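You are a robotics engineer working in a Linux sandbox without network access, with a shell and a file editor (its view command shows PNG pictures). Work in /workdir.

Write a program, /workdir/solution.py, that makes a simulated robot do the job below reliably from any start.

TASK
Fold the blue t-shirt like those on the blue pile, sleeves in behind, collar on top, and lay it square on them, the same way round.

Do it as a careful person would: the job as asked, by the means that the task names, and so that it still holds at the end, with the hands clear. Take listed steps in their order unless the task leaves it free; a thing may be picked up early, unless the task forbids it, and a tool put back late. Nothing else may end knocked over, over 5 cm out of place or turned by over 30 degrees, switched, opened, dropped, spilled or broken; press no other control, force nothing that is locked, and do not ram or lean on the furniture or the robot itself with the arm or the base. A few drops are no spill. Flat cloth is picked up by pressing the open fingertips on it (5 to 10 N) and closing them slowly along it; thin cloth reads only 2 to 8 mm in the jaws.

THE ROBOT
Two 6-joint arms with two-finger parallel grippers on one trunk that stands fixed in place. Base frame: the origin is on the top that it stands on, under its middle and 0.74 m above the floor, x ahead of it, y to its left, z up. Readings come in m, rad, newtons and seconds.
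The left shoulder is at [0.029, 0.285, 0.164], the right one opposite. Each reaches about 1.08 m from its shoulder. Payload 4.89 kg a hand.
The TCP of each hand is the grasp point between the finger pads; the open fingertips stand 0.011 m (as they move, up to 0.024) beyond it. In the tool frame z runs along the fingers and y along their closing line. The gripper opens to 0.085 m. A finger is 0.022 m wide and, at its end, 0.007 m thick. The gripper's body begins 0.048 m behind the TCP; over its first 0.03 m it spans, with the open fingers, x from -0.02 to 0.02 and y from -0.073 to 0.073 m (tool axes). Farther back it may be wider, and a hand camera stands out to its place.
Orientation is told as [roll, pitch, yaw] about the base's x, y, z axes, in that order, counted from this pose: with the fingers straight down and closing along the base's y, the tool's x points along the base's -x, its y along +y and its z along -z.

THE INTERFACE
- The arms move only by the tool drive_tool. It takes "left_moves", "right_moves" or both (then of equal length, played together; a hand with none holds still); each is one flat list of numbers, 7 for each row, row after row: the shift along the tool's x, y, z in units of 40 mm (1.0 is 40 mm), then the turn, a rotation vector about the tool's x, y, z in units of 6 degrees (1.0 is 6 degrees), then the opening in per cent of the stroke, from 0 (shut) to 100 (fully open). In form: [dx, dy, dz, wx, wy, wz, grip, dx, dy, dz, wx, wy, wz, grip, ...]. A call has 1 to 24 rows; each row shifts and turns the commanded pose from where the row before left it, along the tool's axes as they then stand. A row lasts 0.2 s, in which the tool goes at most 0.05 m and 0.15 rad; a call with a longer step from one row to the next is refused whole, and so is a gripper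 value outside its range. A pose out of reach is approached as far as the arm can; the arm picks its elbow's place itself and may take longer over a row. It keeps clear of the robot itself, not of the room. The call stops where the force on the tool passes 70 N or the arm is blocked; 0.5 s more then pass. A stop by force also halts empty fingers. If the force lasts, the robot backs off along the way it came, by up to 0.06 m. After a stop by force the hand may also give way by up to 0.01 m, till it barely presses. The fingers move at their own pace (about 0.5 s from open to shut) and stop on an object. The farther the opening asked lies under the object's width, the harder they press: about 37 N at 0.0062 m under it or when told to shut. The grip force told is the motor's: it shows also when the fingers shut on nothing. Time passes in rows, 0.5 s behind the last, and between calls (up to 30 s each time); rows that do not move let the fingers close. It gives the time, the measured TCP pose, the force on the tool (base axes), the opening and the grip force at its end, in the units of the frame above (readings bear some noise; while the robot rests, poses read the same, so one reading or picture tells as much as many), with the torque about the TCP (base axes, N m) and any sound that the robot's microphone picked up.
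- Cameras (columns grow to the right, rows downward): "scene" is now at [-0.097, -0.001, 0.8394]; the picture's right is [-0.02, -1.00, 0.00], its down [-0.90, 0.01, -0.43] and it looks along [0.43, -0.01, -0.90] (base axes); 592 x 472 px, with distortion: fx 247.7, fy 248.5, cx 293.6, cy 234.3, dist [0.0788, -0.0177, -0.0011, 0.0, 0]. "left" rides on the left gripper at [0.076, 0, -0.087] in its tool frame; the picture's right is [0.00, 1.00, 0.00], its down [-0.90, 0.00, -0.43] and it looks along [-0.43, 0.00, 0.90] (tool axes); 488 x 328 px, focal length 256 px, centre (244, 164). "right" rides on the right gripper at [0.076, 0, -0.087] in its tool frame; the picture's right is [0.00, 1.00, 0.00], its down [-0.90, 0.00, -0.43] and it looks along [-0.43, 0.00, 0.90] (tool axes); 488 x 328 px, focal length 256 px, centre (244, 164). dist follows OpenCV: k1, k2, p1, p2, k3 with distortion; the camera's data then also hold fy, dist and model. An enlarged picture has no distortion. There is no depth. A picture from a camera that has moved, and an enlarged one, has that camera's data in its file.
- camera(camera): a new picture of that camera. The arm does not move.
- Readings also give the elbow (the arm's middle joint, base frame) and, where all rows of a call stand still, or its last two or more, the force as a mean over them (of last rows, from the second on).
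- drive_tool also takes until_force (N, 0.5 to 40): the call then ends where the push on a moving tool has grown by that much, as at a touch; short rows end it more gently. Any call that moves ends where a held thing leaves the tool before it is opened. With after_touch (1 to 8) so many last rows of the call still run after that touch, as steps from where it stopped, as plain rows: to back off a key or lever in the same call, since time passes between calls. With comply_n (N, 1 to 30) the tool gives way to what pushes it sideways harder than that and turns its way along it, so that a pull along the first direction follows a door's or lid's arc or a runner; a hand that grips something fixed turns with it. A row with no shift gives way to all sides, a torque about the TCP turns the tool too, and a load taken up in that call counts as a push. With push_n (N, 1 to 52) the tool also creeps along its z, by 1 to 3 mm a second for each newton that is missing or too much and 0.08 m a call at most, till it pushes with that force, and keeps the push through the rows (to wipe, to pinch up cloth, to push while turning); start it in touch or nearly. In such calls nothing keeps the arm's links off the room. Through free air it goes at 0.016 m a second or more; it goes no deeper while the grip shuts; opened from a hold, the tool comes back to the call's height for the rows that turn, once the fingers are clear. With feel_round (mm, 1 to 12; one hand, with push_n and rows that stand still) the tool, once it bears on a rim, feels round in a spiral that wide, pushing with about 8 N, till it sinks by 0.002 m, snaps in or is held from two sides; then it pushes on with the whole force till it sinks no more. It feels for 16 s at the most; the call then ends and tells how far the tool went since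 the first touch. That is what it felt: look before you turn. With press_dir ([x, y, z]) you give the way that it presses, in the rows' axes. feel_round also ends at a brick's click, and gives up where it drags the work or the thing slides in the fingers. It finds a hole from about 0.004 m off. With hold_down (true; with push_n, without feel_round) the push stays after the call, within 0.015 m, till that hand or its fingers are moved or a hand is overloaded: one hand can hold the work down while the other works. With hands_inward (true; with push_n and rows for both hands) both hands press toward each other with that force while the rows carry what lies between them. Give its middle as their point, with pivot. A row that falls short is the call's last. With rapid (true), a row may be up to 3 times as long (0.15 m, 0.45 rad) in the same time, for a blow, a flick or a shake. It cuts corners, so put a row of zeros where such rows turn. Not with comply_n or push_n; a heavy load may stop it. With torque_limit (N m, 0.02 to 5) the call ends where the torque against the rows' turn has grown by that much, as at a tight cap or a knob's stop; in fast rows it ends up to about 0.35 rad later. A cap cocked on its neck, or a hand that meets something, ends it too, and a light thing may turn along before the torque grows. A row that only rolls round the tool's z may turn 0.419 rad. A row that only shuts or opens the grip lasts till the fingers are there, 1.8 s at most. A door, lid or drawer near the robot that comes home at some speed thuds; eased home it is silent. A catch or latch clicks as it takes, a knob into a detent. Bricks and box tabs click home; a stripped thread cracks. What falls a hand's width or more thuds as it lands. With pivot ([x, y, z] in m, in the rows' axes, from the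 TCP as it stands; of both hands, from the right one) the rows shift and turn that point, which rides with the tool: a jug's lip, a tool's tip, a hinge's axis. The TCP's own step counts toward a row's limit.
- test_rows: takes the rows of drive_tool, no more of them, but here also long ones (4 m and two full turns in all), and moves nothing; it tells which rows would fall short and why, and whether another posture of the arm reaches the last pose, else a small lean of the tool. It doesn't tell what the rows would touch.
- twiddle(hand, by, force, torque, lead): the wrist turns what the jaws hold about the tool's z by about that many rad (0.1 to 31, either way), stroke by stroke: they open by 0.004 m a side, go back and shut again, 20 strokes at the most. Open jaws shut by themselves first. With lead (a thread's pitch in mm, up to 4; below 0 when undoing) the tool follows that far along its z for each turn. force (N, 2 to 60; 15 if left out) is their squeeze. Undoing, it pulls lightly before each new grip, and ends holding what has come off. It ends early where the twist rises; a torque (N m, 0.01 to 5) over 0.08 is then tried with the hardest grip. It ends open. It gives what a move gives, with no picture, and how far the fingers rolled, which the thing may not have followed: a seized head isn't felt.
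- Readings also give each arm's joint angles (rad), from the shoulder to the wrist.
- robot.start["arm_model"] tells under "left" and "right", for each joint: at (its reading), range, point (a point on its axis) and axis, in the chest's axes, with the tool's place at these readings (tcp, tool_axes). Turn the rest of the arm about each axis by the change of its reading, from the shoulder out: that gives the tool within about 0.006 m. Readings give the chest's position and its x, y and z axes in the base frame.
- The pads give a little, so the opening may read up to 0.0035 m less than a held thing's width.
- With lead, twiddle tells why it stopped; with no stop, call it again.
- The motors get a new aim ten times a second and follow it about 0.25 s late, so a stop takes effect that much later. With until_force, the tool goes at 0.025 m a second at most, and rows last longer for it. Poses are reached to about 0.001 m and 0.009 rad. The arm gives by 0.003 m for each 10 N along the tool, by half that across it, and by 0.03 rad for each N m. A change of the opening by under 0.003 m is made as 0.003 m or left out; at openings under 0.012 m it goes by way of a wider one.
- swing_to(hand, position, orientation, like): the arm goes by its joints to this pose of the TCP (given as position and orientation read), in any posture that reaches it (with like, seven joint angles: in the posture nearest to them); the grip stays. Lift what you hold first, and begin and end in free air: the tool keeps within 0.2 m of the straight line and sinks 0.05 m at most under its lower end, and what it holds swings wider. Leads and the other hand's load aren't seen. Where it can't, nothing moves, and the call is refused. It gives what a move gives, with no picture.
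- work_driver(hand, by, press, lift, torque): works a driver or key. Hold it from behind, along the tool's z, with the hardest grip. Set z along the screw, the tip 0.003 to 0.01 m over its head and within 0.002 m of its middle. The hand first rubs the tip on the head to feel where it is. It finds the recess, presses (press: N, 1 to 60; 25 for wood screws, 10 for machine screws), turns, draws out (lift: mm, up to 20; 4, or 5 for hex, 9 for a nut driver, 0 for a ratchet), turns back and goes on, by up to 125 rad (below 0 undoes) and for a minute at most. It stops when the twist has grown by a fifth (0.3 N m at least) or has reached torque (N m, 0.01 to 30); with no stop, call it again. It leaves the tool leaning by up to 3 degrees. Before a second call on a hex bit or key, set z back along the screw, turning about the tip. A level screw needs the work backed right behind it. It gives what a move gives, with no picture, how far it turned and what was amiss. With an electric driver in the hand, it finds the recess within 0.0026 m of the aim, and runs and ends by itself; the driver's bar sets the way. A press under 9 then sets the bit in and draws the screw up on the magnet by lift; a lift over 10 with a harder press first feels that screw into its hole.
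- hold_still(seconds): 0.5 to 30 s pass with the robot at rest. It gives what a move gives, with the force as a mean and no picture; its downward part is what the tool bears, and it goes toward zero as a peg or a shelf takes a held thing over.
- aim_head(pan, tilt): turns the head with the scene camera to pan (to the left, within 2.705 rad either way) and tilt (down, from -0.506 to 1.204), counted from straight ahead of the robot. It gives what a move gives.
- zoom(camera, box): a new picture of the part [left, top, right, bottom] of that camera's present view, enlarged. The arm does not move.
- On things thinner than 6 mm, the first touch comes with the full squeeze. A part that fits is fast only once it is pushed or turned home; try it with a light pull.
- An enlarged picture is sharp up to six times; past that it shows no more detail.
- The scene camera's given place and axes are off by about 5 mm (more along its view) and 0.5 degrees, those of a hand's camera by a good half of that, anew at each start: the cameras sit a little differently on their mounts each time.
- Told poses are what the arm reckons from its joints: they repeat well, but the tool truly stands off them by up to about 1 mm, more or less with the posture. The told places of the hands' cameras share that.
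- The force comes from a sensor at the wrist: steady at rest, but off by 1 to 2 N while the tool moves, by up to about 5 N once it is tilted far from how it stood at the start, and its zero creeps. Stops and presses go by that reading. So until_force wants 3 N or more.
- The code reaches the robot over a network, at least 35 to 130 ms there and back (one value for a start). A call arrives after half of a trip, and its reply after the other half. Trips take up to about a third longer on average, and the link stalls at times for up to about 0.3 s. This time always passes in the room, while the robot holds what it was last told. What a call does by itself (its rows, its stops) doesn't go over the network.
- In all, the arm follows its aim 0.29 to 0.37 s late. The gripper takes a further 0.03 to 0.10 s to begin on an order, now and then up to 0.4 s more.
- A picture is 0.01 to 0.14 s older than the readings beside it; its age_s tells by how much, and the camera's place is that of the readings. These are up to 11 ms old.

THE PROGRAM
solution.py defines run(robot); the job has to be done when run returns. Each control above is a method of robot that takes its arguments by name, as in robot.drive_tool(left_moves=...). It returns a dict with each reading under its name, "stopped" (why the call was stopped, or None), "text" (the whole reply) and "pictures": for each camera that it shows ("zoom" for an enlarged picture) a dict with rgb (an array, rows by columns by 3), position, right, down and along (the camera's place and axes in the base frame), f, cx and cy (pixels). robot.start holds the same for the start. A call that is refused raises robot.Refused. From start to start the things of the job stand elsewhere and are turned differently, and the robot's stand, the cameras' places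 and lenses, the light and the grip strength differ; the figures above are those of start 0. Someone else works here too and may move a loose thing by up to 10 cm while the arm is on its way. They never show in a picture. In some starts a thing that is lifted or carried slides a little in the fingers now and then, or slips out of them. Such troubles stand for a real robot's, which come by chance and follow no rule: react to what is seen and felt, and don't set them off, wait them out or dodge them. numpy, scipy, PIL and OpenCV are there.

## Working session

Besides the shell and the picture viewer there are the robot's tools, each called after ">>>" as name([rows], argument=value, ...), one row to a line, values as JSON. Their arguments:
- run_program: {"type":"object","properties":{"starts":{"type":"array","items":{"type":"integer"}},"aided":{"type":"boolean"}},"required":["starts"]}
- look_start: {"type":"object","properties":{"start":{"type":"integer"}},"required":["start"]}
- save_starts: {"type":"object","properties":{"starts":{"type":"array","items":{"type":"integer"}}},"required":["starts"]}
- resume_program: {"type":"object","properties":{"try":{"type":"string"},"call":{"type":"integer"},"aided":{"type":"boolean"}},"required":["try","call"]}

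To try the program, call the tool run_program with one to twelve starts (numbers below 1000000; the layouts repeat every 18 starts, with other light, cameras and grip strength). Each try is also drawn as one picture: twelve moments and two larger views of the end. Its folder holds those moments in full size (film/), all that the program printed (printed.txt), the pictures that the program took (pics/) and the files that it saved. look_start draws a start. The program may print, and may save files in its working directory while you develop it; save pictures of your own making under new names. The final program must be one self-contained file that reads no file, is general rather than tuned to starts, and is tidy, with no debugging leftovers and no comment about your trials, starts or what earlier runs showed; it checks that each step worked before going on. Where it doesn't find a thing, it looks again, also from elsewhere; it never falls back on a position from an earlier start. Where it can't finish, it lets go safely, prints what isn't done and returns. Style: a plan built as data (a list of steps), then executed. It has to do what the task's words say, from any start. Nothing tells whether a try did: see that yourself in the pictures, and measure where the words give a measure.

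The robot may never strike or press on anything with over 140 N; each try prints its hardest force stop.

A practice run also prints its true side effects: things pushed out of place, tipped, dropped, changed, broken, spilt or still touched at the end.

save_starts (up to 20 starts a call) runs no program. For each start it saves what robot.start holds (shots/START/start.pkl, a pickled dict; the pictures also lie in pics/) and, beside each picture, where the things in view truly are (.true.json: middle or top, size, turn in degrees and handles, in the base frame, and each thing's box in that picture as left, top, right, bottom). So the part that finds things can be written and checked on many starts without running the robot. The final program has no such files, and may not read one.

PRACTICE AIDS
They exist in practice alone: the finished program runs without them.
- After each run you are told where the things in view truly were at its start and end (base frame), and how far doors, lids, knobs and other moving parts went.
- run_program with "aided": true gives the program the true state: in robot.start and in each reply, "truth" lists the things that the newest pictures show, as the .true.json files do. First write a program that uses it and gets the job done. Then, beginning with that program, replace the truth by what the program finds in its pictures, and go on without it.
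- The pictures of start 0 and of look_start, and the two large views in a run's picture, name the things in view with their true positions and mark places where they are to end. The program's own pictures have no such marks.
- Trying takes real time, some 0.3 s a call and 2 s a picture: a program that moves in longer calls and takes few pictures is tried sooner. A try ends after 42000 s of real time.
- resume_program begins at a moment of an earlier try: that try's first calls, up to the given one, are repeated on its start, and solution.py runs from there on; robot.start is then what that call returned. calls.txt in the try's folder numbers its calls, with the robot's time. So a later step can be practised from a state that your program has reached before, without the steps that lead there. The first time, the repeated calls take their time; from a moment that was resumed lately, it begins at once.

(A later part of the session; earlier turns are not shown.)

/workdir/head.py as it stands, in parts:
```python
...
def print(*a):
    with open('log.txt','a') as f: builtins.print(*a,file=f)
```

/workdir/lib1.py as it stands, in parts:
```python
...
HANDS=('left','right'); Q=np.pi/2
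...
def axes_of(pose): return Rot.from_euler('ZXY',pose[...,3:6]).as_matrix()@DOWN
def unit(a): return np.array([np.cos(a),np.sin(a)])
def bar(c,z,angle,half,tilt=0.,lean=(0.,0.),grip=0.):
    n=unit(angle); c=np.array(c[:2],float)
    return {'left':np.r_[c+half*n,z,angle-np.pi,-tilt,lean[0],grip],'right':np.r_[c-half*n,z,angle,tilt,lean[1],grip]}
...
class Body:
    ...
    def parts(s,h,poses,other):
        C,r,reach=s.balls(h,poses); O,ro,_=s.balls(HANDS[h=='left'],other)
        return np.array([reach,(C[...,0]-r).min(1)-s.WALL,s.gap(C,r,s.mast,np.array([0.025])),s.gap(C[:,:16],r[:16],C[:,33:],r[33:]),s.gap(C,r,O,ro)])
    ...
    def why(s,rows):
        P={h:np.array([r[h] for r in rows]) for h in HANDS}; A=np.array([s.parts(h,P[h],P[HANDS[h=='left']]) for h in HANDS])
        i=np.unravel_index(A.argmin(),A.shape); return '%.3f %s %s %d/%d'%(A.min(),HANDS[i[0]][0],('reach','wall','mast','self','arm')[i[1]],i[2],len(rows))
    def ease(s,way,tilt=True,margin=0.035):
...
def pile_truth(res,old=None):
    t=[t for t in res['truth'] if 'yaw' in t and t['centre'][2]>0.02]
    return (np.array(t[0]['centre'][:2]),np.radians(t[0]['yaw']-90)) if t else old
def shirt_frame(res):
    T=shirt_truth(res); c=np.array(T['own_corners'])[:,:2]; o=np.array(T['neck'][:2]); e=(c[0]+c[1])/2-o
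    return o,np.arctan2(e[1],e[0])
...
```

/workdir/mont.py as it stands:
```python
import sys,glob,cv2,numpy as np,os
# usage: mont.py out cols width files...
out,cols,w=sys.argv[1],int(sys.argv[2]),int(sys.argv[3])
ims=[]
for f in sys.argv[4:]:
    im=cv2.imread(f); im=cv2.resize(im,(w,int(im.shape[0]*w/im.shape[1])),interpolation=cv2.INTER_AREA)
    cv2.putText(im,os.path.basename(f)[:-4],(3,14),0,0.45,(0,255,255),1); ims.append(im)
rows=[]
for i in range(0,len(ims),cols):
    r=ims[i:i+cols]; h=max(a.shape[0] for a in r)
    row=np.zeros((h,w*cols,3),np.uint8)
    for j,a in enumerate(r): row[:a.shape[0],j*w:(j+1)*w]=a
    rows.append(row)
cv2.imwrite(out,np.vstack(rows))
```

View /workdir/my/m.png

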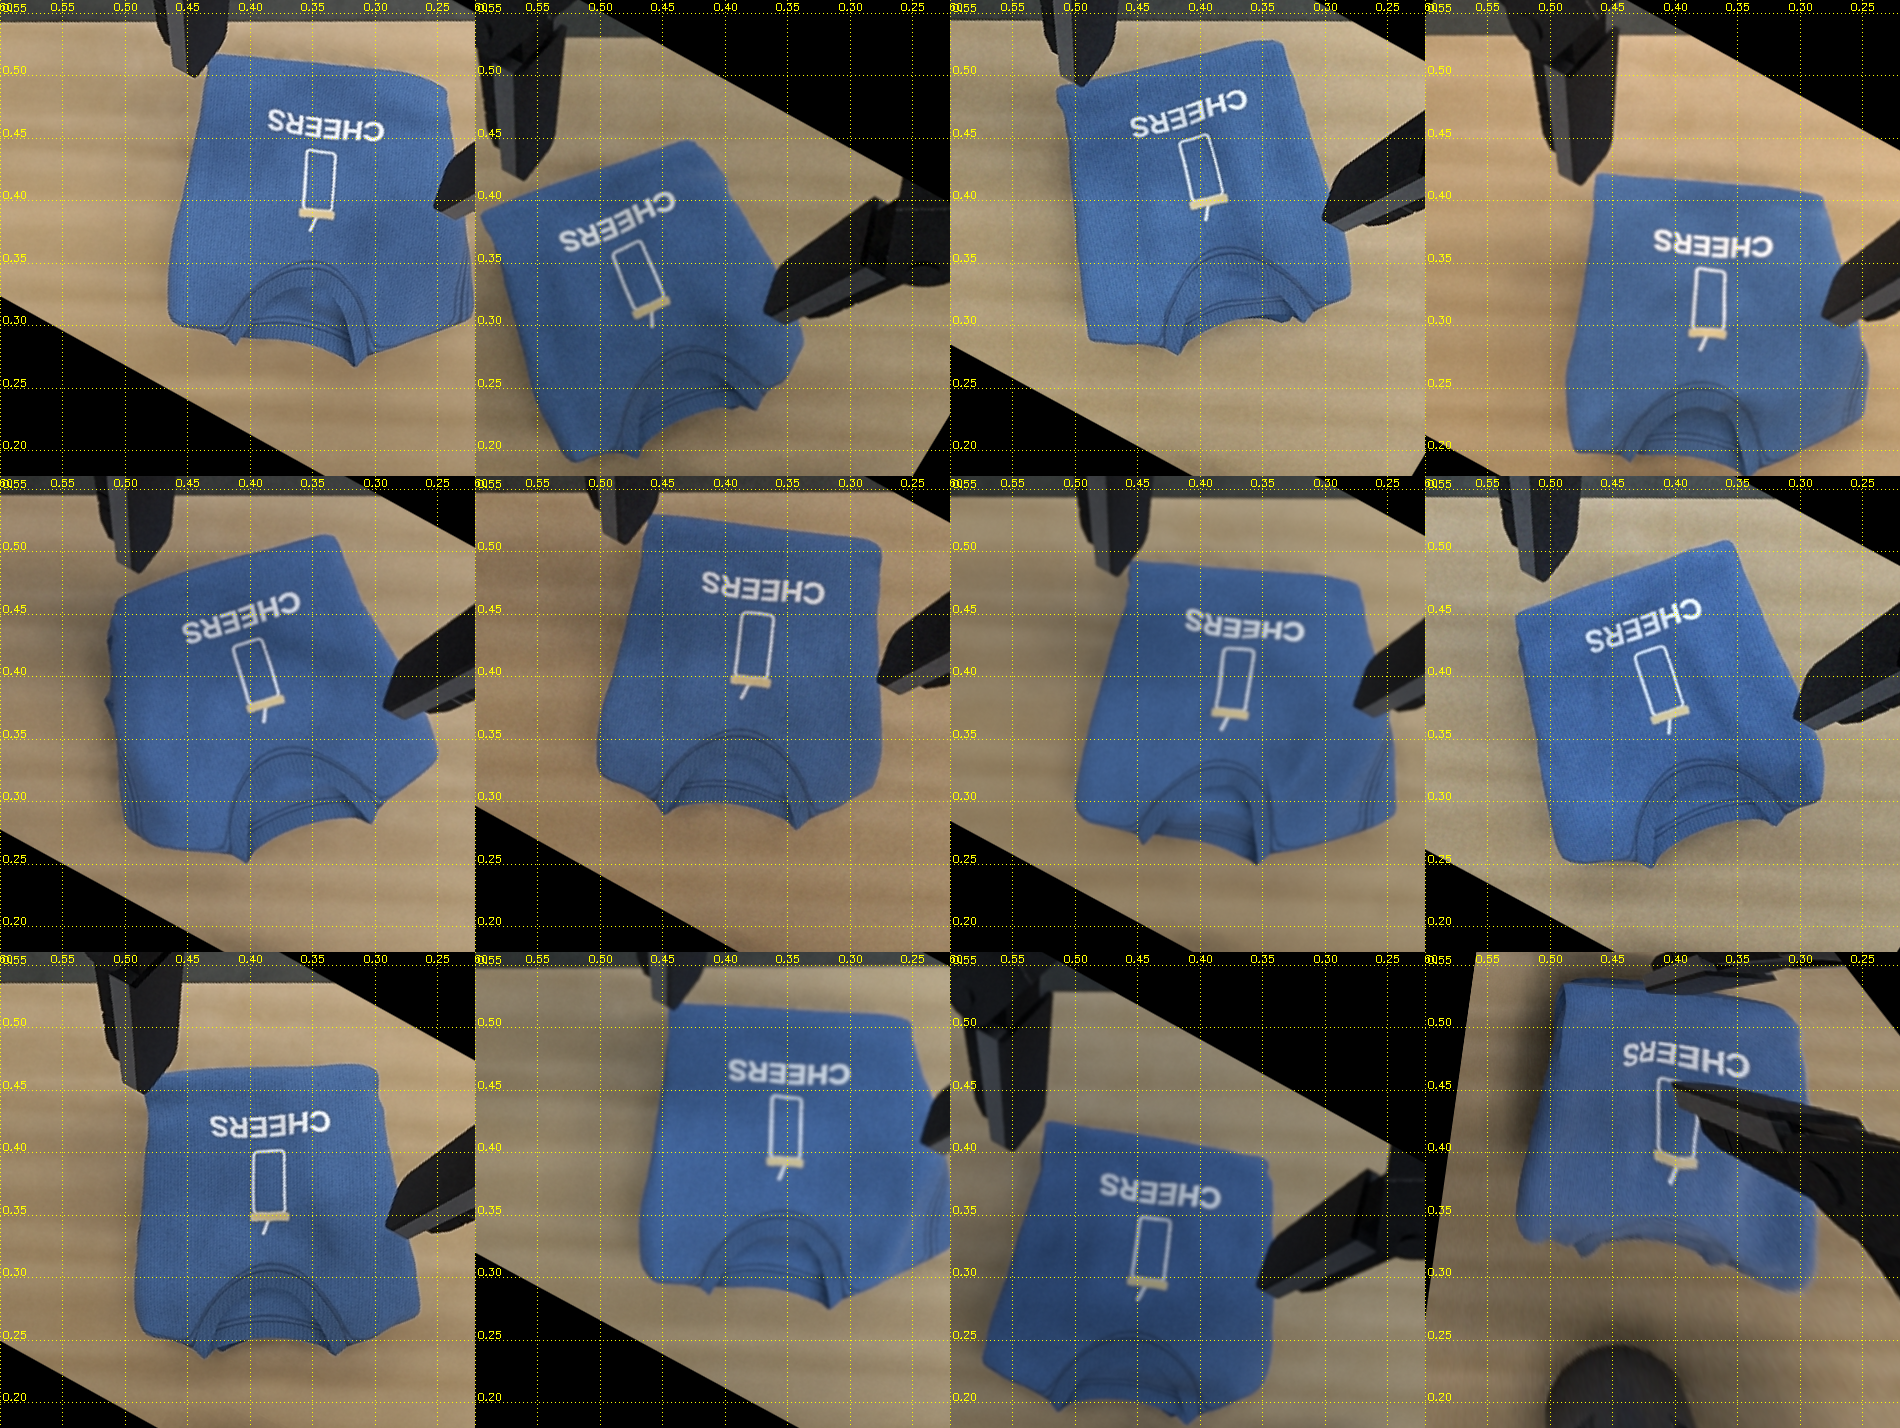

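```bash
cd /workdir && cat chk.py; cat > r1.py <<'E'
import pickle,json,numpy as np
exec(open('lib1.py').read())
for k in range(18):
    S=pickle.load(open(f'shots/{k}/start.pkl','rb')); E=Body(S)
    T=None
    import glob
    for f in glob.glob(f'shots/{k}/**/*.true.json',recursive=True):
        J=json.load(open(f)); J=J if isinstance(J,list) else J.get('things',J)
        p=pile_truth({'truth':J})
        if p: T=p
    if T is None: print(k,'no pile'); continue
    pc,pa=T; f=unit(pa)
    out=[]
    for tilt in (0.3,0,-0.3,-0.6):
        # +tilt: wrist toward +f
        w=bar(pc-0.095*f,0.055,pa+Q,0.075,-tilt,(0,0)); out.append(E.why([w]))
    w=E.ease(bar(pc-0.095*f,0.055,pa+Q,0.075,0,(0,0)))
    print(k,pc,round(np.degrees(pa)),np.round(E.base['left'],3),out,'eased',np.round(w['left'][4:6],1),np.round(w['right'][4:6],1),E.why([w]))
E
python r1.py
```

```text
import kin,json,pickle,numpy as np
from solution import *
for i in range(18):
    d=pickle.load(open(f'shots/{i}/start.pkl','rb')); res={'truth':json.load(open(f'shots/{i}/pics/000_scene.true.json'))['things']}
    class R: start=d
    b=Bot(R); E=b.body
    if i==0:
        C,r,m=E.balls('left',b.at['left']); print(C[0,19],d['left_elbow'],E.balls('right',b.at['right'])[0][0,19],d['right_elbow'],E.upper,E.fore,E.side,E.tool,E.link)
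    o,a=shirt_frame(res); pc,pa=pile_truth(res); v=i
    t=time.time()
    hover,P,lift,lay,back=op1(E,o,a)
    h2,P2,l2,lay2=op2(E,np.array([0.45,0.21]),-Q,pc,pa,-0.25 if v%2 else -0.4,0.03,40)
    t=time.time()-t
    cur=b.at; out=[]
    for ways in ([hover,edit(P,dz=.03),P],lift+lay+back,[VIEW,pileview(E,pc,VIEW['right']),h2,P2],l2+lay2,[edit(lay2[-1],back=0.07,dz=.02),pileview(E,pc,np.r_[0.42,0.05,0.13,Q,0,-0.5,100])]):
        rows=between(cur,ways); out.append(E.why(rows))
        for r0,r1 in zip([cur]+rows,rows):
            for h in HANDS:
                if Rot.from_matrix(axes_of(r0[h]).T@axes_of(r1[h])).magnitude()>0.147: print('TURN')
        cur=ways[-1]
    print(i,'%.2f'%t,P['left'][5].round(1),' | '.join(out),np.round([lay2[-1]['right'][4:6],l2[-1]['right'][4:6],l2[-1]['left'][4:6]],1).tolist())
0 [0.402 0.343] -5 [0.06  0.42  0.164] ['-0.049 l mast 0/1', '0.028 l arm 0/1', '0.049 l arm 0/1', '0.058 l arm 0/1'] eased [0. 0.] [0.1 0. ] 0.037 l arm 0/1
1 [0.316 0.467] 19 [0.06  0.42  0.164] ['-0.066 l self 0/1', '-0.048 l mast 0/1', '-0.041 l arm 0/1', '0.014 l arm 0/1'] eased [-0.3  0.4] [ 0.5 -0.3] 0.036 l arm 0/1
2 [0.394 0.398] 13 [0.06  0.42  0.164] ['-0.071 l mast 0/1', '0.024 l arm 0/1', '0.055 r mast 0/1', '0.056 r reach 0/1'] eased [-0.1  0. ] [0.1 0. ] 0.040 l arm 0/1
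3 [0.305 0.371] -4 [0.06  0.42  0.164] ['-0.067 l self 0/1', '-0.072 l mast 0/1', '-0.057 l arm 0/1', '0.000 l arm 0/1'] eased [-0.4  0.4] [ 0.5 -0.3] 0.026 l arm 0/1
4 [0.38 0.39] 16 [0.06  0.42  0.164] ['-0.071 l self 0/1', '0.008 l wall 0/1', '0.054 r mast 0/1', '0.064 r reach 0/1'] eased [-0.2  0. ] [0.1 0. ] 0.037 l arm 0/1
5 [0.396 0.384] -6 [0.06  0.42  0.164] ['-0.039 l arm 0/1', '0.002 l arm 0/1', '0.038 l arm 0/1', '0.051 l arm 0/1'] eased [0. 0.] [0.4 0. ] 0.039 l arm 0/1
6 [0.377 0.37 ] -4 [0.06  0.42  0.164] ['-0.079 l mast 0/1', '-0.018 l arm 0/1', '0.039 l arm 0/1', '0.053 l arm 0/1'] eased [-0.1  0.1] [0.4 0.1] 0.041 l arm 0/1
7 [0.371 0.404] 20 [0.06  0.42  0.164] ['-0.071 l self 0/1', '-0.017 l mast 0/1', '0.048 r mast 0/1', '0.049 r reach 0/1'] eased [-0.2  0. ] [0.2 0. ] 0.035 l arm 0/1
8 [0.347 0.382] 3 [0.06  0.42  0.164] ['-0.072 l self 0/1', '-0.046 l arm 0/1', '0.002 l arm 0/1', '0.051 l arm 0/1'] eased [-0.3  0.1] [0.5 0. ] 0.036 l arm 0/1
9 [0.405 0.357] -2 [0.06  0.42  0.164] ['-0.058 l mast 0/1', '0.029 l arm 0/1', '0.050 l arm 0/1', '0.058 l arm 0/1'] eased [0. 0.] [0.1 0. ] 0.038 l arm 0/1
10 [0.299 0.445] -9 [0.06  0.42  0.164] ['-0.071 l arm 0/1', '-0.068 l arm 0/1', '-0.043 l arm 0/1', '0.002 r arm 0/1'] eased [ 0.3 -0.4] [ 0.3 -0.5] 0.006 l arm 0/1
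11 [0.406 0.405] -4 [0.06  0.42  0.164] ['-0.039 l arm 0/1', '0.013 l arm 0/1', '0.037 l arm 0/1', '0.051 l arm 0/1'] eased [0. 0.] [0.3 0. ] 0.040 l arm 0/1
12 [0.359 0.366] -7 [0.06  0.42  0.164] ['-0.061 l arm 0/1', '-0.045 l arm 0/1', '0.016 l arm 0/1', '0.051 l arm 0/1'] eased [-0.2  0.1] [0.5 0. ] 0.039 l arm 0/1
13 [0.356 0.4  ] 26 [0.06  0.42  0.164] ['-0.074 l mast 0/1', '-0.030 l mast 0/1', '0.039 l self 0/1', '0.047 r reach 0/1'] eased [-0.3  0. ] [0.2 0. ] 0.035 l arm 0/1
14 [0.411 0.4  ] -13 [0.06  0.42  0.164] ['-0.041 l arm 0/1', '-0.000 l arm 0/1', '0.026 l arm 0/1', '0.045 l arm 0/1'] eased [0. 0.] [0.2 0. ] 0.036 l arm 0/1
15 [0.35  0.389] 23 [0.06  0.42  0.164] ['-0.073 l mast 0/1', '-0.025 l mast 0/1', '0.034 l arm 0/1', '0.060 r mast 0/1'] eased [-0.3  0. ] [ 0.2 -0.2] 0.035 l self 0/1
16 [0.324 0.398] -13 [0.06  0.42  0.164] ['-0.063 l arm 0/1', '-0.067 l arm 0/1', '-0.026 l arm 0/1', '0.024 l arm 0/1'] eased [ 0.3 -0.5] [ 0.2 -0.5] 0.020 l arm 0/1
17 [0.349 0.389] 15 [0.06  0.42  0.164] ['-0.066 l self 0/1', '-0.050 l mast 0/1', '0.018 l arm 0/1', '0.060 r mast 0/1'] eased [-0.3  0.1] [ 0.4 -0.2] 0.047 l arm 0/1
```

```bash
cd /workdir && python mont.py my/m.png 2 900 runs/006_start5/pics/000_scene.png runs/006_start5/pics/022_zoom.png runs/006_start5/pics/024_left.png runs/006_start5/pics/049_right.png
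```

```text
(no output)
```

View /workdir/my/m.png

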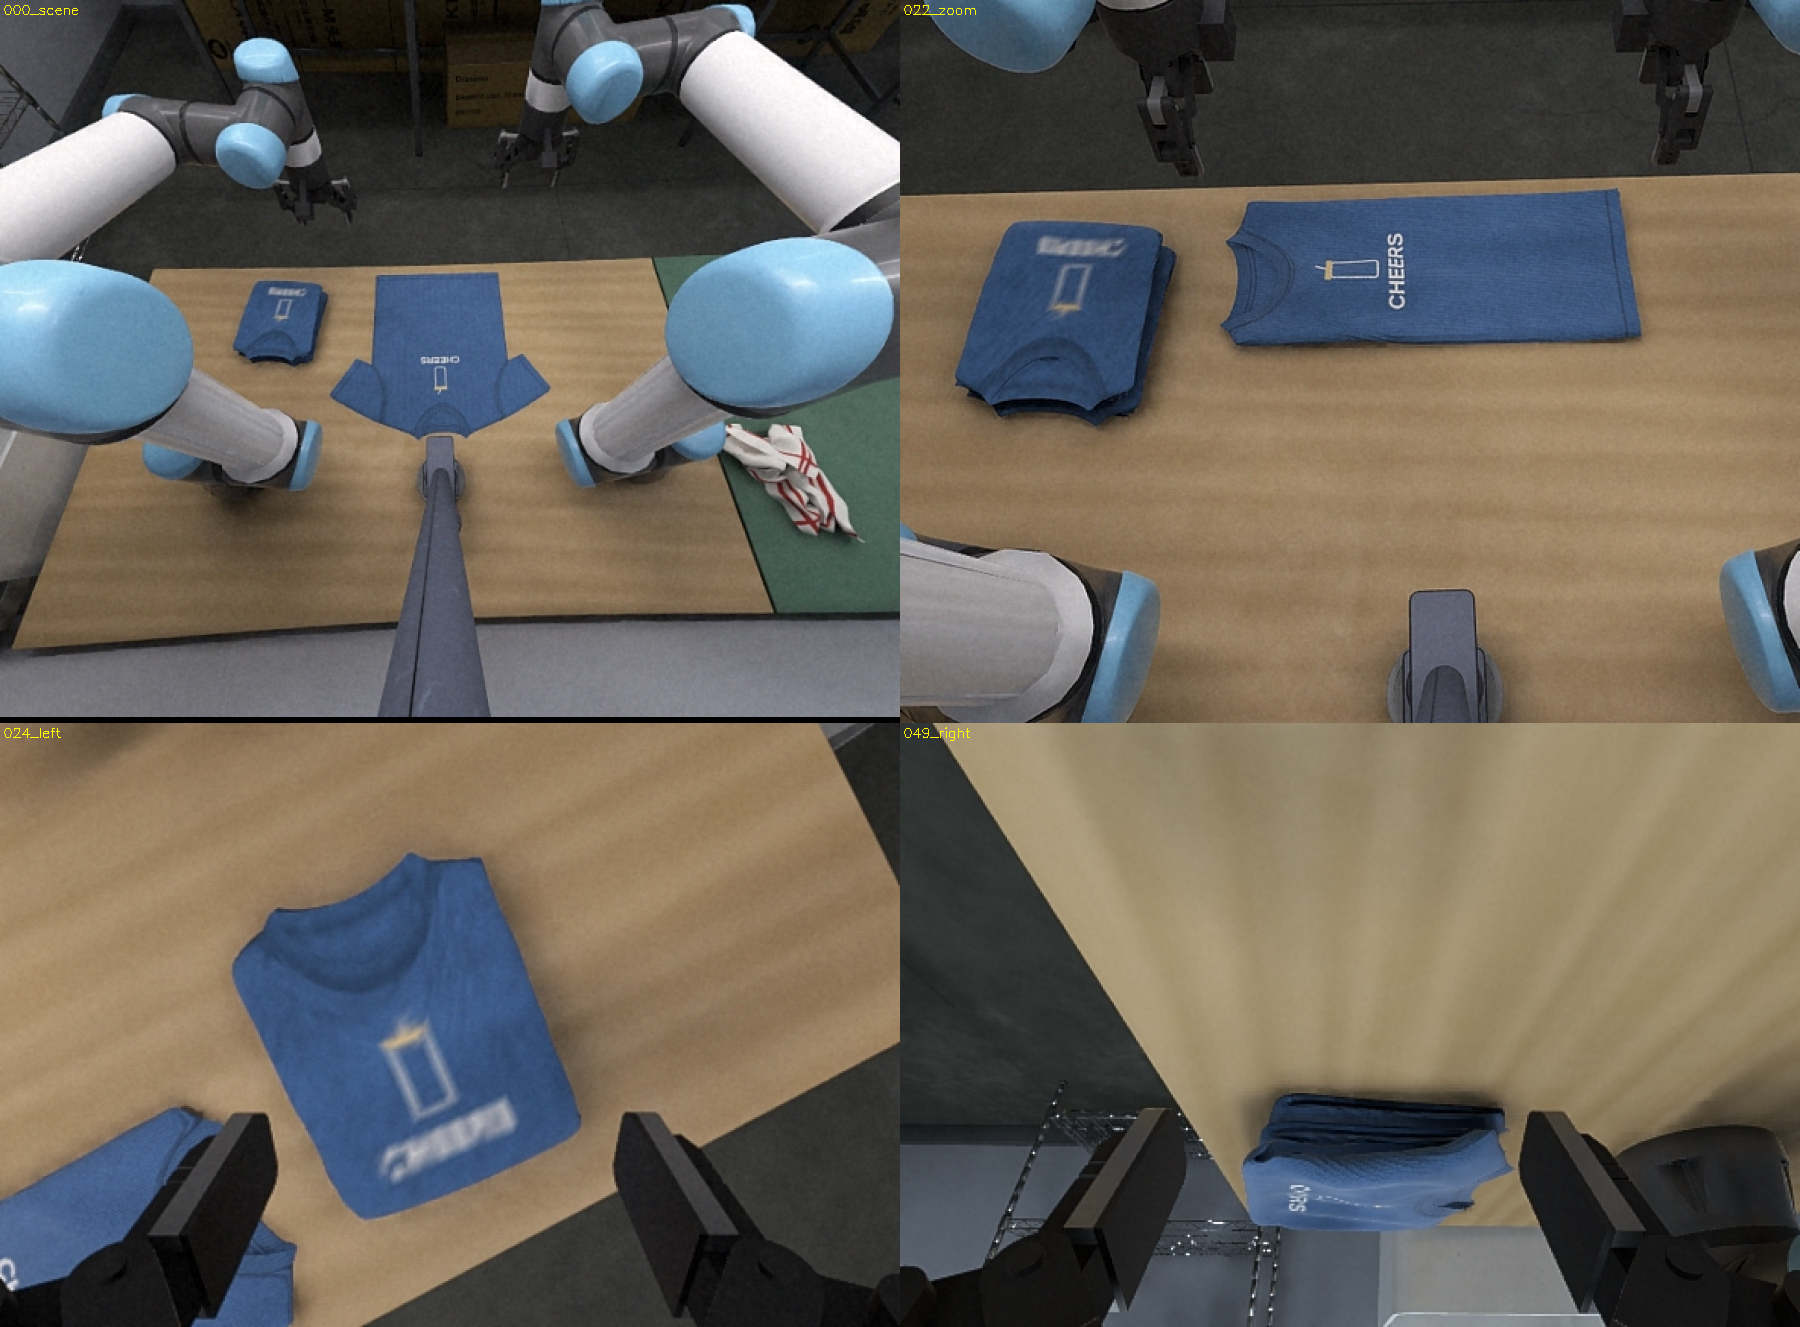

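```bash
cd /workdir && cat > r2.py <<'E'
import pickle,json,numpy as np
exec(open('lib1.py').read())
np.set_printoptions(linewidth=200)
for k in (10,16,3,1,12,13):
    S=pickle.load(open(f'shots/{k}/start.pkl','rb')); E=Body(S)
    pc,pa=pile_truth({'truth':json.load(open(f'shots/{k}/pics/000_scene.true.json'))['things']}); f=unit(pa)
    print(k,pc,round(np.degrees(pa)),'rows tilt -0.2..1.0, cols lean 0.4..-0.8')
    T=np.arange(-0.2,1.01,0.2); Ls=np.arange(0.4,-0.81,-0.2)
    W=[bar(pc-0.10*f,0.06,pa+Q,0.075,t,(l,l)) for t in T for l in Ls]
    PL=np.array([w['left'] for w in W]); PR=np.array([w['right'] for w in W])
    M=np.zeros((len(W),len(W)))
    for j in range(len(W)):
        M[:,j]=np.minimum(E.parts('left',PL,PR[j]).min(0),E.parts('right',PR[j:j+1],PL[0])[:4].min())
    A=(1000*M.max(1)).astype(int).reshape(len(T),-1); B=(1000*M.max(0)).astype(int).reshape(len(T),-1); C=(1000*np.diag(M)).astype(int).reshape(len(T),-1)
    for a,b,c in zip(A,B,C): print(' '.join('%4d'%v for v in a),' | ',' '.join('%4d'%v for v in b),' | ',' '.join('%4d'%v for v in c))
E
python r2.py
```

```text
10 [0.299 0.445] -9 rows tilt -0.2..1.0, cols lean 0.4..-0.8
 -55  -72  -22   20   32   23   17  |   -60  -61  -50  -35  -16    1    9  |   -75  -72  -72  -38  -16   -1    9
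 -66  -68   -6    1    2    2    2  |   -45  -49  -36  -30  -18    3   18  |   -72  -70  -66  -82  -50  -15    2
 -13   -3  -18  -25  -20  -15  -11  |   -24  -33   -8   -2  -13    3   20  |   -72  -59  -65  -75  -59  -35  -11
  23   23   10   -1  -14  -21  -22  |   -13  -12   -3    0    1    5   20  |   -72  -47  -37  -52  -69  -48  -22
  44   41   24   10    4   -9  -20  |   -20    8   15   17   18   11   23  |   -72  -47   -5  -31  -63  -68  -40
  45   41   38   25   10    2  -12  |   -31   25   28   33   32   24   29  |   -72  -47   26   -6  -38  -59  -48
  45   51   48   31   19   10   -4  |   -46   10   48   51   45   38   32  |   -72  -47   48   16  -14  -38  -43
16 [0.324 0.398] -13 rows tilt -0.2..1.0, cols lean 0.4..-0.8
 -59  -67  -18   17   42   37   32  |   -64  -36  -27  -24   -6   14   23  |   -72  -67  -64  -62  -31   14   23
 -42  -66   -7    7   11   14   16  |   -40  -22    4    0   -1   13   33  |   -72  -66  -74  -60  -36   -9   10
  -7   19   12   -1   -5   -2    2  |   -17   -4   17   20   14   17   35  |   -72  -47  -48  -79  -58  -31   -6
  53   51   39   21    6   -4   -6  |     7   11   23   27   32   22   35  |   -72  -47  -13  -47  -68  -50  -23
  67   57   51   39   23    8   -3  |    14   18   23   29   34   38   35  |   -72  -47   18  -13  -39  -47  -31
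  63   68   61   52   35   19    5  |     8   39   46   50   50   53   42  |   -72  -47   46   15  -11  -28  -27
  69   64   58   52   44   27   11  |    -5   52   61   68   67   69   56  |   -72  -47   55   41   14   -6  -15
3 [0.305 0.371] -4 rows tilt -0.2..1.0, cols lean 0.4..-0.8
 -50  -69  -67  -65  -44  -12   13  |   -39  -20  -19   13   35   42   47  |   -72  -69  -67  -65  -44  -12   13
-116  -46  -69  -30    3   19   35  |   -30   -2   -1    8   35   43   48  |  -116  -68  -69  -86  -51   19   35
 -54  -36  -10   26   31   39   48  |   -20    7   10   23   35   43   48  |   -72  -47  -75  -32    4   34   48
  28   28   17   13   21   33   44  |    -8    2   13   28   35   42   48  |   -72  -47  -43  -52  -24    8   39
  68   51   35   12   13   21   32  |    -9   13   13   28   43   41   48  |   -72  -47   -6  -28  -26   -4   24
  69   59   42   24   11   15   24  |     4   23   31   46   55   55   50  |   -72  -47   24    0  -10   -2   18
  72   64   49   33   14   13   20  |     6   35   51   64   68   72   65  |   -72  -47   49   26   10    7   20
1 [0.316 0.467] 19 rows tilt -0.2..1.0, cols lean 0.4..-0.8
 -53  -57  -68  -67  -39   -9   14  |   -62  -40  -27   14   33   44   47  |   -72  -66  -68  -67  -39   -9   14
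 -26  -60  -35   -7    3   17   33  |   -49  -29   -5    8   33   43   47  |   -72  -74  -44  -75  -34   17   33
  13    0   23   30   33   39   47  |   -21  -22    4   28   33   43   47  |   -72  -47  -67  -36    1   33   47
  58   50   27   23   28   38   46  |   -35    0   12   28   37   42   47  |   -72  -47  -28  -40  -20   10   40
  77   55   39   24   23   28   38  |   -65  -25   19   40   51   52   49  |   -72  -47    7  -14  -15    1   28
  83   62   47   31   23   24   31  |   -95  -57  -13   34   60   69   64  |   -95  -57  -13   14    2    6   24
  85   67   52   37   24   23   28  |  -124  -89  -47    0   52   85   79  |  -124  -89  -47    0   23   19   28
12 [0.359 0.366] -7 rows tilt -0.2..1.0, cols lean 0.4..-0.8
 -96  -48  -60  -14   28   46   61  |   -34   -2    5   26   27   43   51  |   -96  -65  -60  -64  -41   43   51
 -28  -22    0   45   51   53   55  |   -18    8   32   43   44   43   57  |   -72  -47  -53  -39  -10   15   38
  42   35   57   49   44   48   51  |     0   20   41   48   61   58   58  |   -72  -47  -10  -28  -20    0   23
  96   96   84   64   50   44   46  |    19   35   48   52   61   75   71  |   -72  -47   27    3   -5    1   17
 104   98   91   77   61   48   44  |    28   43   56   68   80   87   86  |   -72  -47   50   35   19   14   21
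 106  104   98   86   70   55   44  |    11   62   75   87   96   92  102  |   -72  -47   56   63   44   33   31
 106  109   99   91   76   61   48  |    -7   44   91   98   99  109  106  |   -72  -47   62   88   68   52   44
13 [0.356 0.4  ] 26 rows tilt -0.2..1.0, cols lean 0.4..-0.8
 -58 -110  -74  -58  -60  -79  -79  |    -5   15   44   59   74   88  100  |   -72 -110  -74  -60  -60  -79  -79
  -9  -53  -30  -64  -61  -57  -45  |    -8   20   46   66   82   94  103  |   -72  -53  -30  -64  -61  -57  -45
  49   13   19   -3  -21  -30  -29  |    -5   19   45   67   78   90  103  |   -72  -47   19   -3  -21  -30  -29
  83   65   46   28   11    0   -7  |     7   25   49   70   90  101  103  |   -72  -47   46   28   11    0   -7
 100   86   70   55   39   25   13  |   -17   14   50   78   97  102  103  |   -72  -47   50   55   39   25   13
 102  101   92   78   64   49   33  |   -52  -23   10   48   91  102  103  |   -72  -47   10   48   64   49   33
 103  102  102   95   81   64   48  |   -85  -59  -27   10   52   99  103  |   -85  -59  -27   10   52   64   48
```

```bash
cd /workdir && cat >> lib1.py <<'E'

def pair(pl,pr,angle,tilt=0.,lean=(0.,0.),grip=0.,along=False):
    """angle: direction from right hand to left hand; +tilt: wrists toward angle-90deg; +lean: wrists inward"""
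    if not along: return {'left':np.r_[pl,angle-np.pi,-tilt,lean[0],grip],'right':np.r_[pr,angle,tilt,lean[1],grip]}
    return {'left':np.r_[pl,angle-Q,lean[0],tilt,grip],'right':np.r_[pr,angle-Q,-lean[1],tilt,grip]}
E
cat > r3.py <<'E'
import pickle,json,numpy as np
exec(open('lib1.py').read())
w=pair([0.4,0.1,0],[0.4,-0.1,0],Q,0.5,(0.2,0.2))
for h in HANDS: print(h,axes_of(w[h]).T.round(2).tolist())
w=pair([0.4,0.1,0],[0.4,-0.1,0],Q,0.5,(0.2,0.2),along=True)
for h in HANDS: print(h,axes_of(w[h]).T.round(2).tolist())
E
python r3.py
```

```text
left [[0.1, 0.98, 0.17], [0.88, 0.0, -0.48], [-0.47, 0.2, -0.86]]
right [[0.1, -0.98, 0.17], [-0.88, 0.0, 0.48], [-0.47, -0.2, -0.86]]
left [[-0.88, -0.1, 0.47], [0.0, 0.98, 0.2], [-0.48, 0.17, -0.86]]
right [[-0.88, 0.1, 0.47], [0.0, 0.98, -0.2], [-0.48, -0.17, -0.86]]
```

```bash
cd /workdir && cat > r3.py <<'E'
import pickle,json,numpy as np,itertools
exec(open('lib1.py').read())
S=pickle.load(open(f'shots/0/start.pkl','rb')); E=Body(S)
print(S['arm_model']['left']['range'])
def short(w): 
    s=E.why([w]).split(); return '%4d %s%s'%(1000*float(s[0]),s[1],s[2][:2])
for oy,xc,d in itertools.product((0.17,0.1),(0.27,0.31,0.35),(-20,-10,0,10,20)):
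    a=-Q+np.radians(d); ex,n=unit(a),unit(a+Q); o=np.array([xc,oy-0.215])-0.215*ex
    P=lambda s,u,z=0:np.r_[o+s*ex+u*n,z]
    xm=max(P(0.089,0.256)[0],P(0.18,0.203)[0],P(0.43,0.165)[0])
    if xm>0.568: continue
    W={'Aend':pair(P(.022,-.095),P(.418,-.095),a+np.pi,-0.2),'Atop':pair(P(.022,.27,.37),P(.418,.27,.37),a+np.pi,0),
       'B0':pair(P(.105,.228),P(.41,.143),a+np.pi),'B1':pair(P(.105,-.02),P(.41,.06),a+np.pi,-0.3),
       'C0':pair(P(.02,-.072),P(.02,.072),a-Q,0,(-.2,-.2)),'C1':pair(P(.41,-.072),P(.41,.072),a-Q,0,(-.2,-.2)),
       'C1t':pair(P(.41,-.072),P(.41,.072),a-Q,0.3,(-.2,-.2)),
       'c0':pair(P(.02,.072),P(.02,-.072),a+Q,0,(-.2,-.2)),'c1':pair(P(.41,.072),P(.41,-.072),a+Q,0,(-.2,-.2)),
       'D':pair(P(.39,-.07),P(.39,.07),a-Q,0.5,(-.1,-.1),along=True)}
    print(oy,xc,'%3d'%d,'%.2f'%xm,*['%s%s|'%(k,short(w)) for k,w in W.items()])
E
python r3.py
```

```text
[[-2.96706, 2.96706], [-1.65806, 1.95477], [0.0, 0.0], [0.03491, 2.86234], [-1.15192, 4.76475], [-2.96706, 2.96706], [-3.05433, 3.05433]]
0.17 0.27 -20 0.55 Aend   5 rre| Atop 118 lre| B0  77 rse| B1  -8 rse| C0  47 lse| C1 -15 lar| C1t   7 lma| c0  42 lar| c1   5 rre| D  25 lar|
0.17 0.27 -10 0.54 Aend -45 rwa| Atop 153 lre| B0 112 rse| B1   0 rse| C0  39 lse| C1  -7 lar| C1t  27 lma| c0  55 lar| c1 -21 rwa| D  25 lar|
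0.17 0.27   0 0.53 Aend-100 rwa| Atop 180 rma| B0 145 rse| B1  18 rse| C0  44 lse| C1   6 lar| C1t  44 lar| c0  41 rma| c1 -36 rwa| D  25 lar|
0.17 0.27  10 0.50 Aend -92 rwa| Atop 180 rma| B0 168 lwa| B1  44 rse| C0  61 lse| C1  33 lar| C1t  55 lma| c0   8 rma| c1 -32 rre| D  12 lar|
0.17 0.27  20 0.50 Aend -36 rre| Atop 139 lwa| B0 174 lwa| B1  66 lma| C0  44 lma| C1  13 lar| C1t  40 rar| c0 -13 rma| c1 -18 rre| D  -3 lar|
0.17 0.31   0 0.57 Aend -32 rre| Atop 165 lre| B0 165 lwa| B1  49 rse| C0  58 lse| C1  34 lar| C1t  63 lma| c0  61 lar| c1 -17 rre| D  23 lar|
0.17 0.31  10 0.54 Aend -29 rre| Atop 160 rre| B0 172 lwa| B1  76 rse| C0  69 lse| C1  37 lma| C1t  55 lma| c0  40 rma| c1  -9 rre| D   7 lar|
0.17 0.31  20 0.54 Aend -12 rre| Atop 128 rre| B0 178 lwa| B1  94 lma| C0  68 lma| C1  18 lar| C1t  44 rar| c0  16 rma| c1  10 rse| D  -7 lar|
0.1 0.27 -20 0.55 Aend-176 rwa| Atop  85 lre| B0  57 rse| B1 -59 rre| C0 101 lse| C1 -87 lar| C1t -17 lar| c0  54 lar| c1-177 rwa| D  25 lar|
0.1 0.27 -10 0.54 Aend-138 rwa| Atop 123 lre| B0  91 rse| B1 -48 rre| C0  97 lse| C1 -49 lar| C1t  -8 lar| c0  59 rma| c1-199 rwa| D  25 lar|
0.1 0.27   0 0.53 Aend -94 rwa| Atop 163 lre| B0 125 rse| B1 -25 rre| C0  81 lma| C1 -28 lar| C1t  10 lar| c0  33 rma| c1-157 rwa| D  11 lar|
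0.1 0.27  10 0.50 Aend -81 rse| Atop 175 lwa| B0 151 lwa| B1   6 rse| C0  36 lma| C1  -2 lma| C1t  21 lma| c0  17 rma| c1-152 rwa| D  -3 lar|
0.1 0.27  20 0.50 Aend-108 rwa| Atop 151 lwa| B0 155 lwa| B1  39 lma| C0  -2 lma| C1 -10 lar| C1t  16 lma| c0  -2 rma| c1 -69 rwa| D -13 lar|
0.1 0.31   0 0.57 Aend-162 rwa| Atop 139 lre| B0 150 lwa| B1  12 rse| C0  95 lar| C1  -1 lar| C1t  30 lma| c0  63 rma| c1-129 rwa| D   7 lar|
0.1 0.31  10 0.54 Aend-124 rwa| Atop 176 rre| B0 155 lwa| B1  43 rse| C0  70 lma| C1   3 lma| C1t  24 lma| c0  45 rma| c1 -41 rwa| D  -6 lar|
0.1 0.31  20 0.54 Aend -34 rre| Atop 149 rre| B0 160 lwa| B1  66 lma| C0  36 lma| C1  -4 lar| C1t  21 lma| c0  36 rma| c1 -19 rre| D -14 lar|
```

```bash
cd /workdir && cat > r3.py <<'E'
import pickle,json,numpy as np,itertools
exec(open('lib1.py').read())
S=pickle.load(open(f'shots/0/start.pkl','rb')); E=Body(S)
def short(w): 
    s=E.why([w]).split(); return '%4d %s%s'%(1000*float(s[0]),s[1],s[2][:2])
for oy,xc,d in itertools.product((0.17,0.13),(0.31,0.33),(0,10,20)):
    a=-Q+np.radians(d); ex,n=unit(a),unit(a+Q); o=np.array([xc,oy-0.215])-0.215*ex
    P=lambda s,u,z=0:np.r_[o+s*ex+u*n,z]
    xm=max(P(0.089,0.256)[0],P(0.18,0.203)[0],P(0.43,0.165)[0])
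    if xm>0.568: continue
    W={'Aend':pair(P(.022,-.095),P(.418,-.095),a+np.pi,-0.2,(0.2,0.3)),'Aend0':pair(P(.022,-.095),P(.418,-.095),a+np.pi,0,(0.2,0.3)),'Aend4':pair(P(.022,-.095),P(.418,-.095),a+np.pi,-0.35,(0.1,0.45)),
       'B1':pair(P(.105,-.02),P(.41,.06),a+np.pi,-0.3,(0,0.2)),
       'C0':pair(P(.02,-.072),P(.02,.072),a-Q,0,(-.2,-.2)),'C1':pair(P(.41,-.072),P(.41,.072),a-Q,0,(-.2,-.35)),
       'D':pair(P(.39,-.07),P(.39,.07),a-Q,0.5,(-.1,-.25),along=True),'D0':pair(P(.39,-.07),P(.39,.07),a-Q,0.2,(-.1,-.25),along=True)}
    print(oy,xc,'%3d'%d,'%.2f'%xm,*['%s%s|'%(k,short(w)) for k,w in W.items()])
for k in range(18):
    res={'truth':json.load(open(f'shots/{k}/pics/000_scene.true.json'))['things']}
    o,a=shirt_frame(res); ex,n=unit(a),unit(a+Q); P=lambda s,u,z=0:np.r_[o+s*ex+u*n,z]
    w1=E.ease(pair(P(.418,.097),P(.022,.097),a),tilt=False,margin=0.03)
    w2=E.ease(pair(P(.022,-.097),P(.418,-.097),a+np.pi),tilt=False,margin=0.03)
    print(k,o,'right at +',short(w1),w1['right'][5].round(1),'left at -',short(w2),w2['left'][5].round(1))
E
python r3.py
```

```text
0.17 0.31   0 0.57 Aend  37 rse| Aend0  66 rse| Aend4  55 rse| B1  82 rse| C0  58 lse| C1  23 rar| D  38 lar| D0  41 lar|
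0.17 0.31  10 0.54 Aend  20 rse| Aend0  62 rse| Aend4  24 rse| B1  98 rse| C0  69 lse| C1  37 lma| D  38 lar| D0  37 lar|
0.17 0.31  20 0.54 Aend  16 rse| Aend0  66 rse| Aend4   5 rre| B1  94 lma| C0  68 lma| C1  31 lar| D  32 lar| D0  33 lar|
0.17 0.33  10 0.56 Aend  29 rse| Aend0  72 rse| Aend4  30 rse| B1 110 lwa| C0  74 lse| C1  38 lma| D  38 lar| D0  36 lar|
0.17 0.33  20 0.56 Aend  28 rse| Aend0  77 rse| Aend4  15 rre| B1 104 lwa| C0  77 lar| C1  34 lar| D  31 lar| D0  33 lar|
0.13 0.31   0 0.57 Aend   0 rre| Aend0  37 rre| Aend4  14 rse| B1  57 rse| C0  90 lse| C1   7 lar| D  38 lar| D0  39 lar|
0.13 0.31  10 0.54 Aend -15 rre| Aend0  34 rse| Aend4 -18 rre| B1  76 rse| C0  86 lma| C1  17 lma| D  36 lar| D0  34 lar|
0.13 0.31  20 0.54 Aend -17 rre| Aend0  39 rse| Aend4 -36 rre| B1  77 lma| C0  45 lma| C1  18 lma| D  28 lar| D0  32 rar|
0.13 0.33  10 0.56 Aend  -4 rse| Aend0  46 rse| Aend4 -10 rre| B1  90 rse| C0  84 lar| C1  19 lma| D  35 lar| D0  34 lar|
0.13 0.33  20 0.56 Aend  -3 rse| Aend0  53 rse| Aend4 -23 rre| B1  89 lma| C0  63 lma| C1  22 lar| D  27 lar| D0  32 lar|
0 [ 0.103 -0.046] right at +   38 rma 0.0 left at -   33 lma 0.1
1 [0.106 0.045] right at +   45 rma 0.1 left at -   35 lma 0.1
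2 [ 0.103 -0.063] right at +   35 rma 0.2 left at -   30 lma 0.0
3 [ 0.086 -0.08 ] right at +   25 rma 0.4 left at -   31 lar 0.2
4 [ 0.1   -0.042] right at +   39 rma 0.1 left at -   36 lma 0.1
5 [ 0.106 -0.005] right at +   38 rma 0.1 left at -   37 lma 0.1
6 [ 0.106 -0.005] right at +   38 rma 0.1 left at -   37 lma 0.1
7 [ 0.111 -0.03 ] right at +   45 rma 0.1 left at -   45 lma 0.1
8 [ 0.085 -0.094] right at +   28 rma 0.4 left at -   32 lar 0.5
9 [ 0.08  -0.041] right at +   30 rma 0.2 left at -   44 lma 0.2
10 [ 0.076 -0.035] right at +   34 rma 0.3 left at -   43 lma 0.2
11 [ 0.078 -0.05 ] right at +   26 rma 0.3 left at -   48 lma 0.2
12 [ 0.106 -0.005] right at +   38 rma 0.1 left at -   37 lma 0.1
13 [ 0.106 -0.005] right at +   38 rma 0.1 left at -   37 lma 0.1
14 [ 0.102 -0.1  ] right at +   28 rma 0.3 left at -   35 lar 0.4
15 [ 0.071 -0.038] right at +   33 rma 0.3 left at -   37 lma 0.2
16 [ 0.103 -0.028] right at +   39 rma 0.1 left at -   38 lma 0.1
17 [ 0.095 -0.066] right at +   37 rma 0.3 left at -   32 lar 0.1
```

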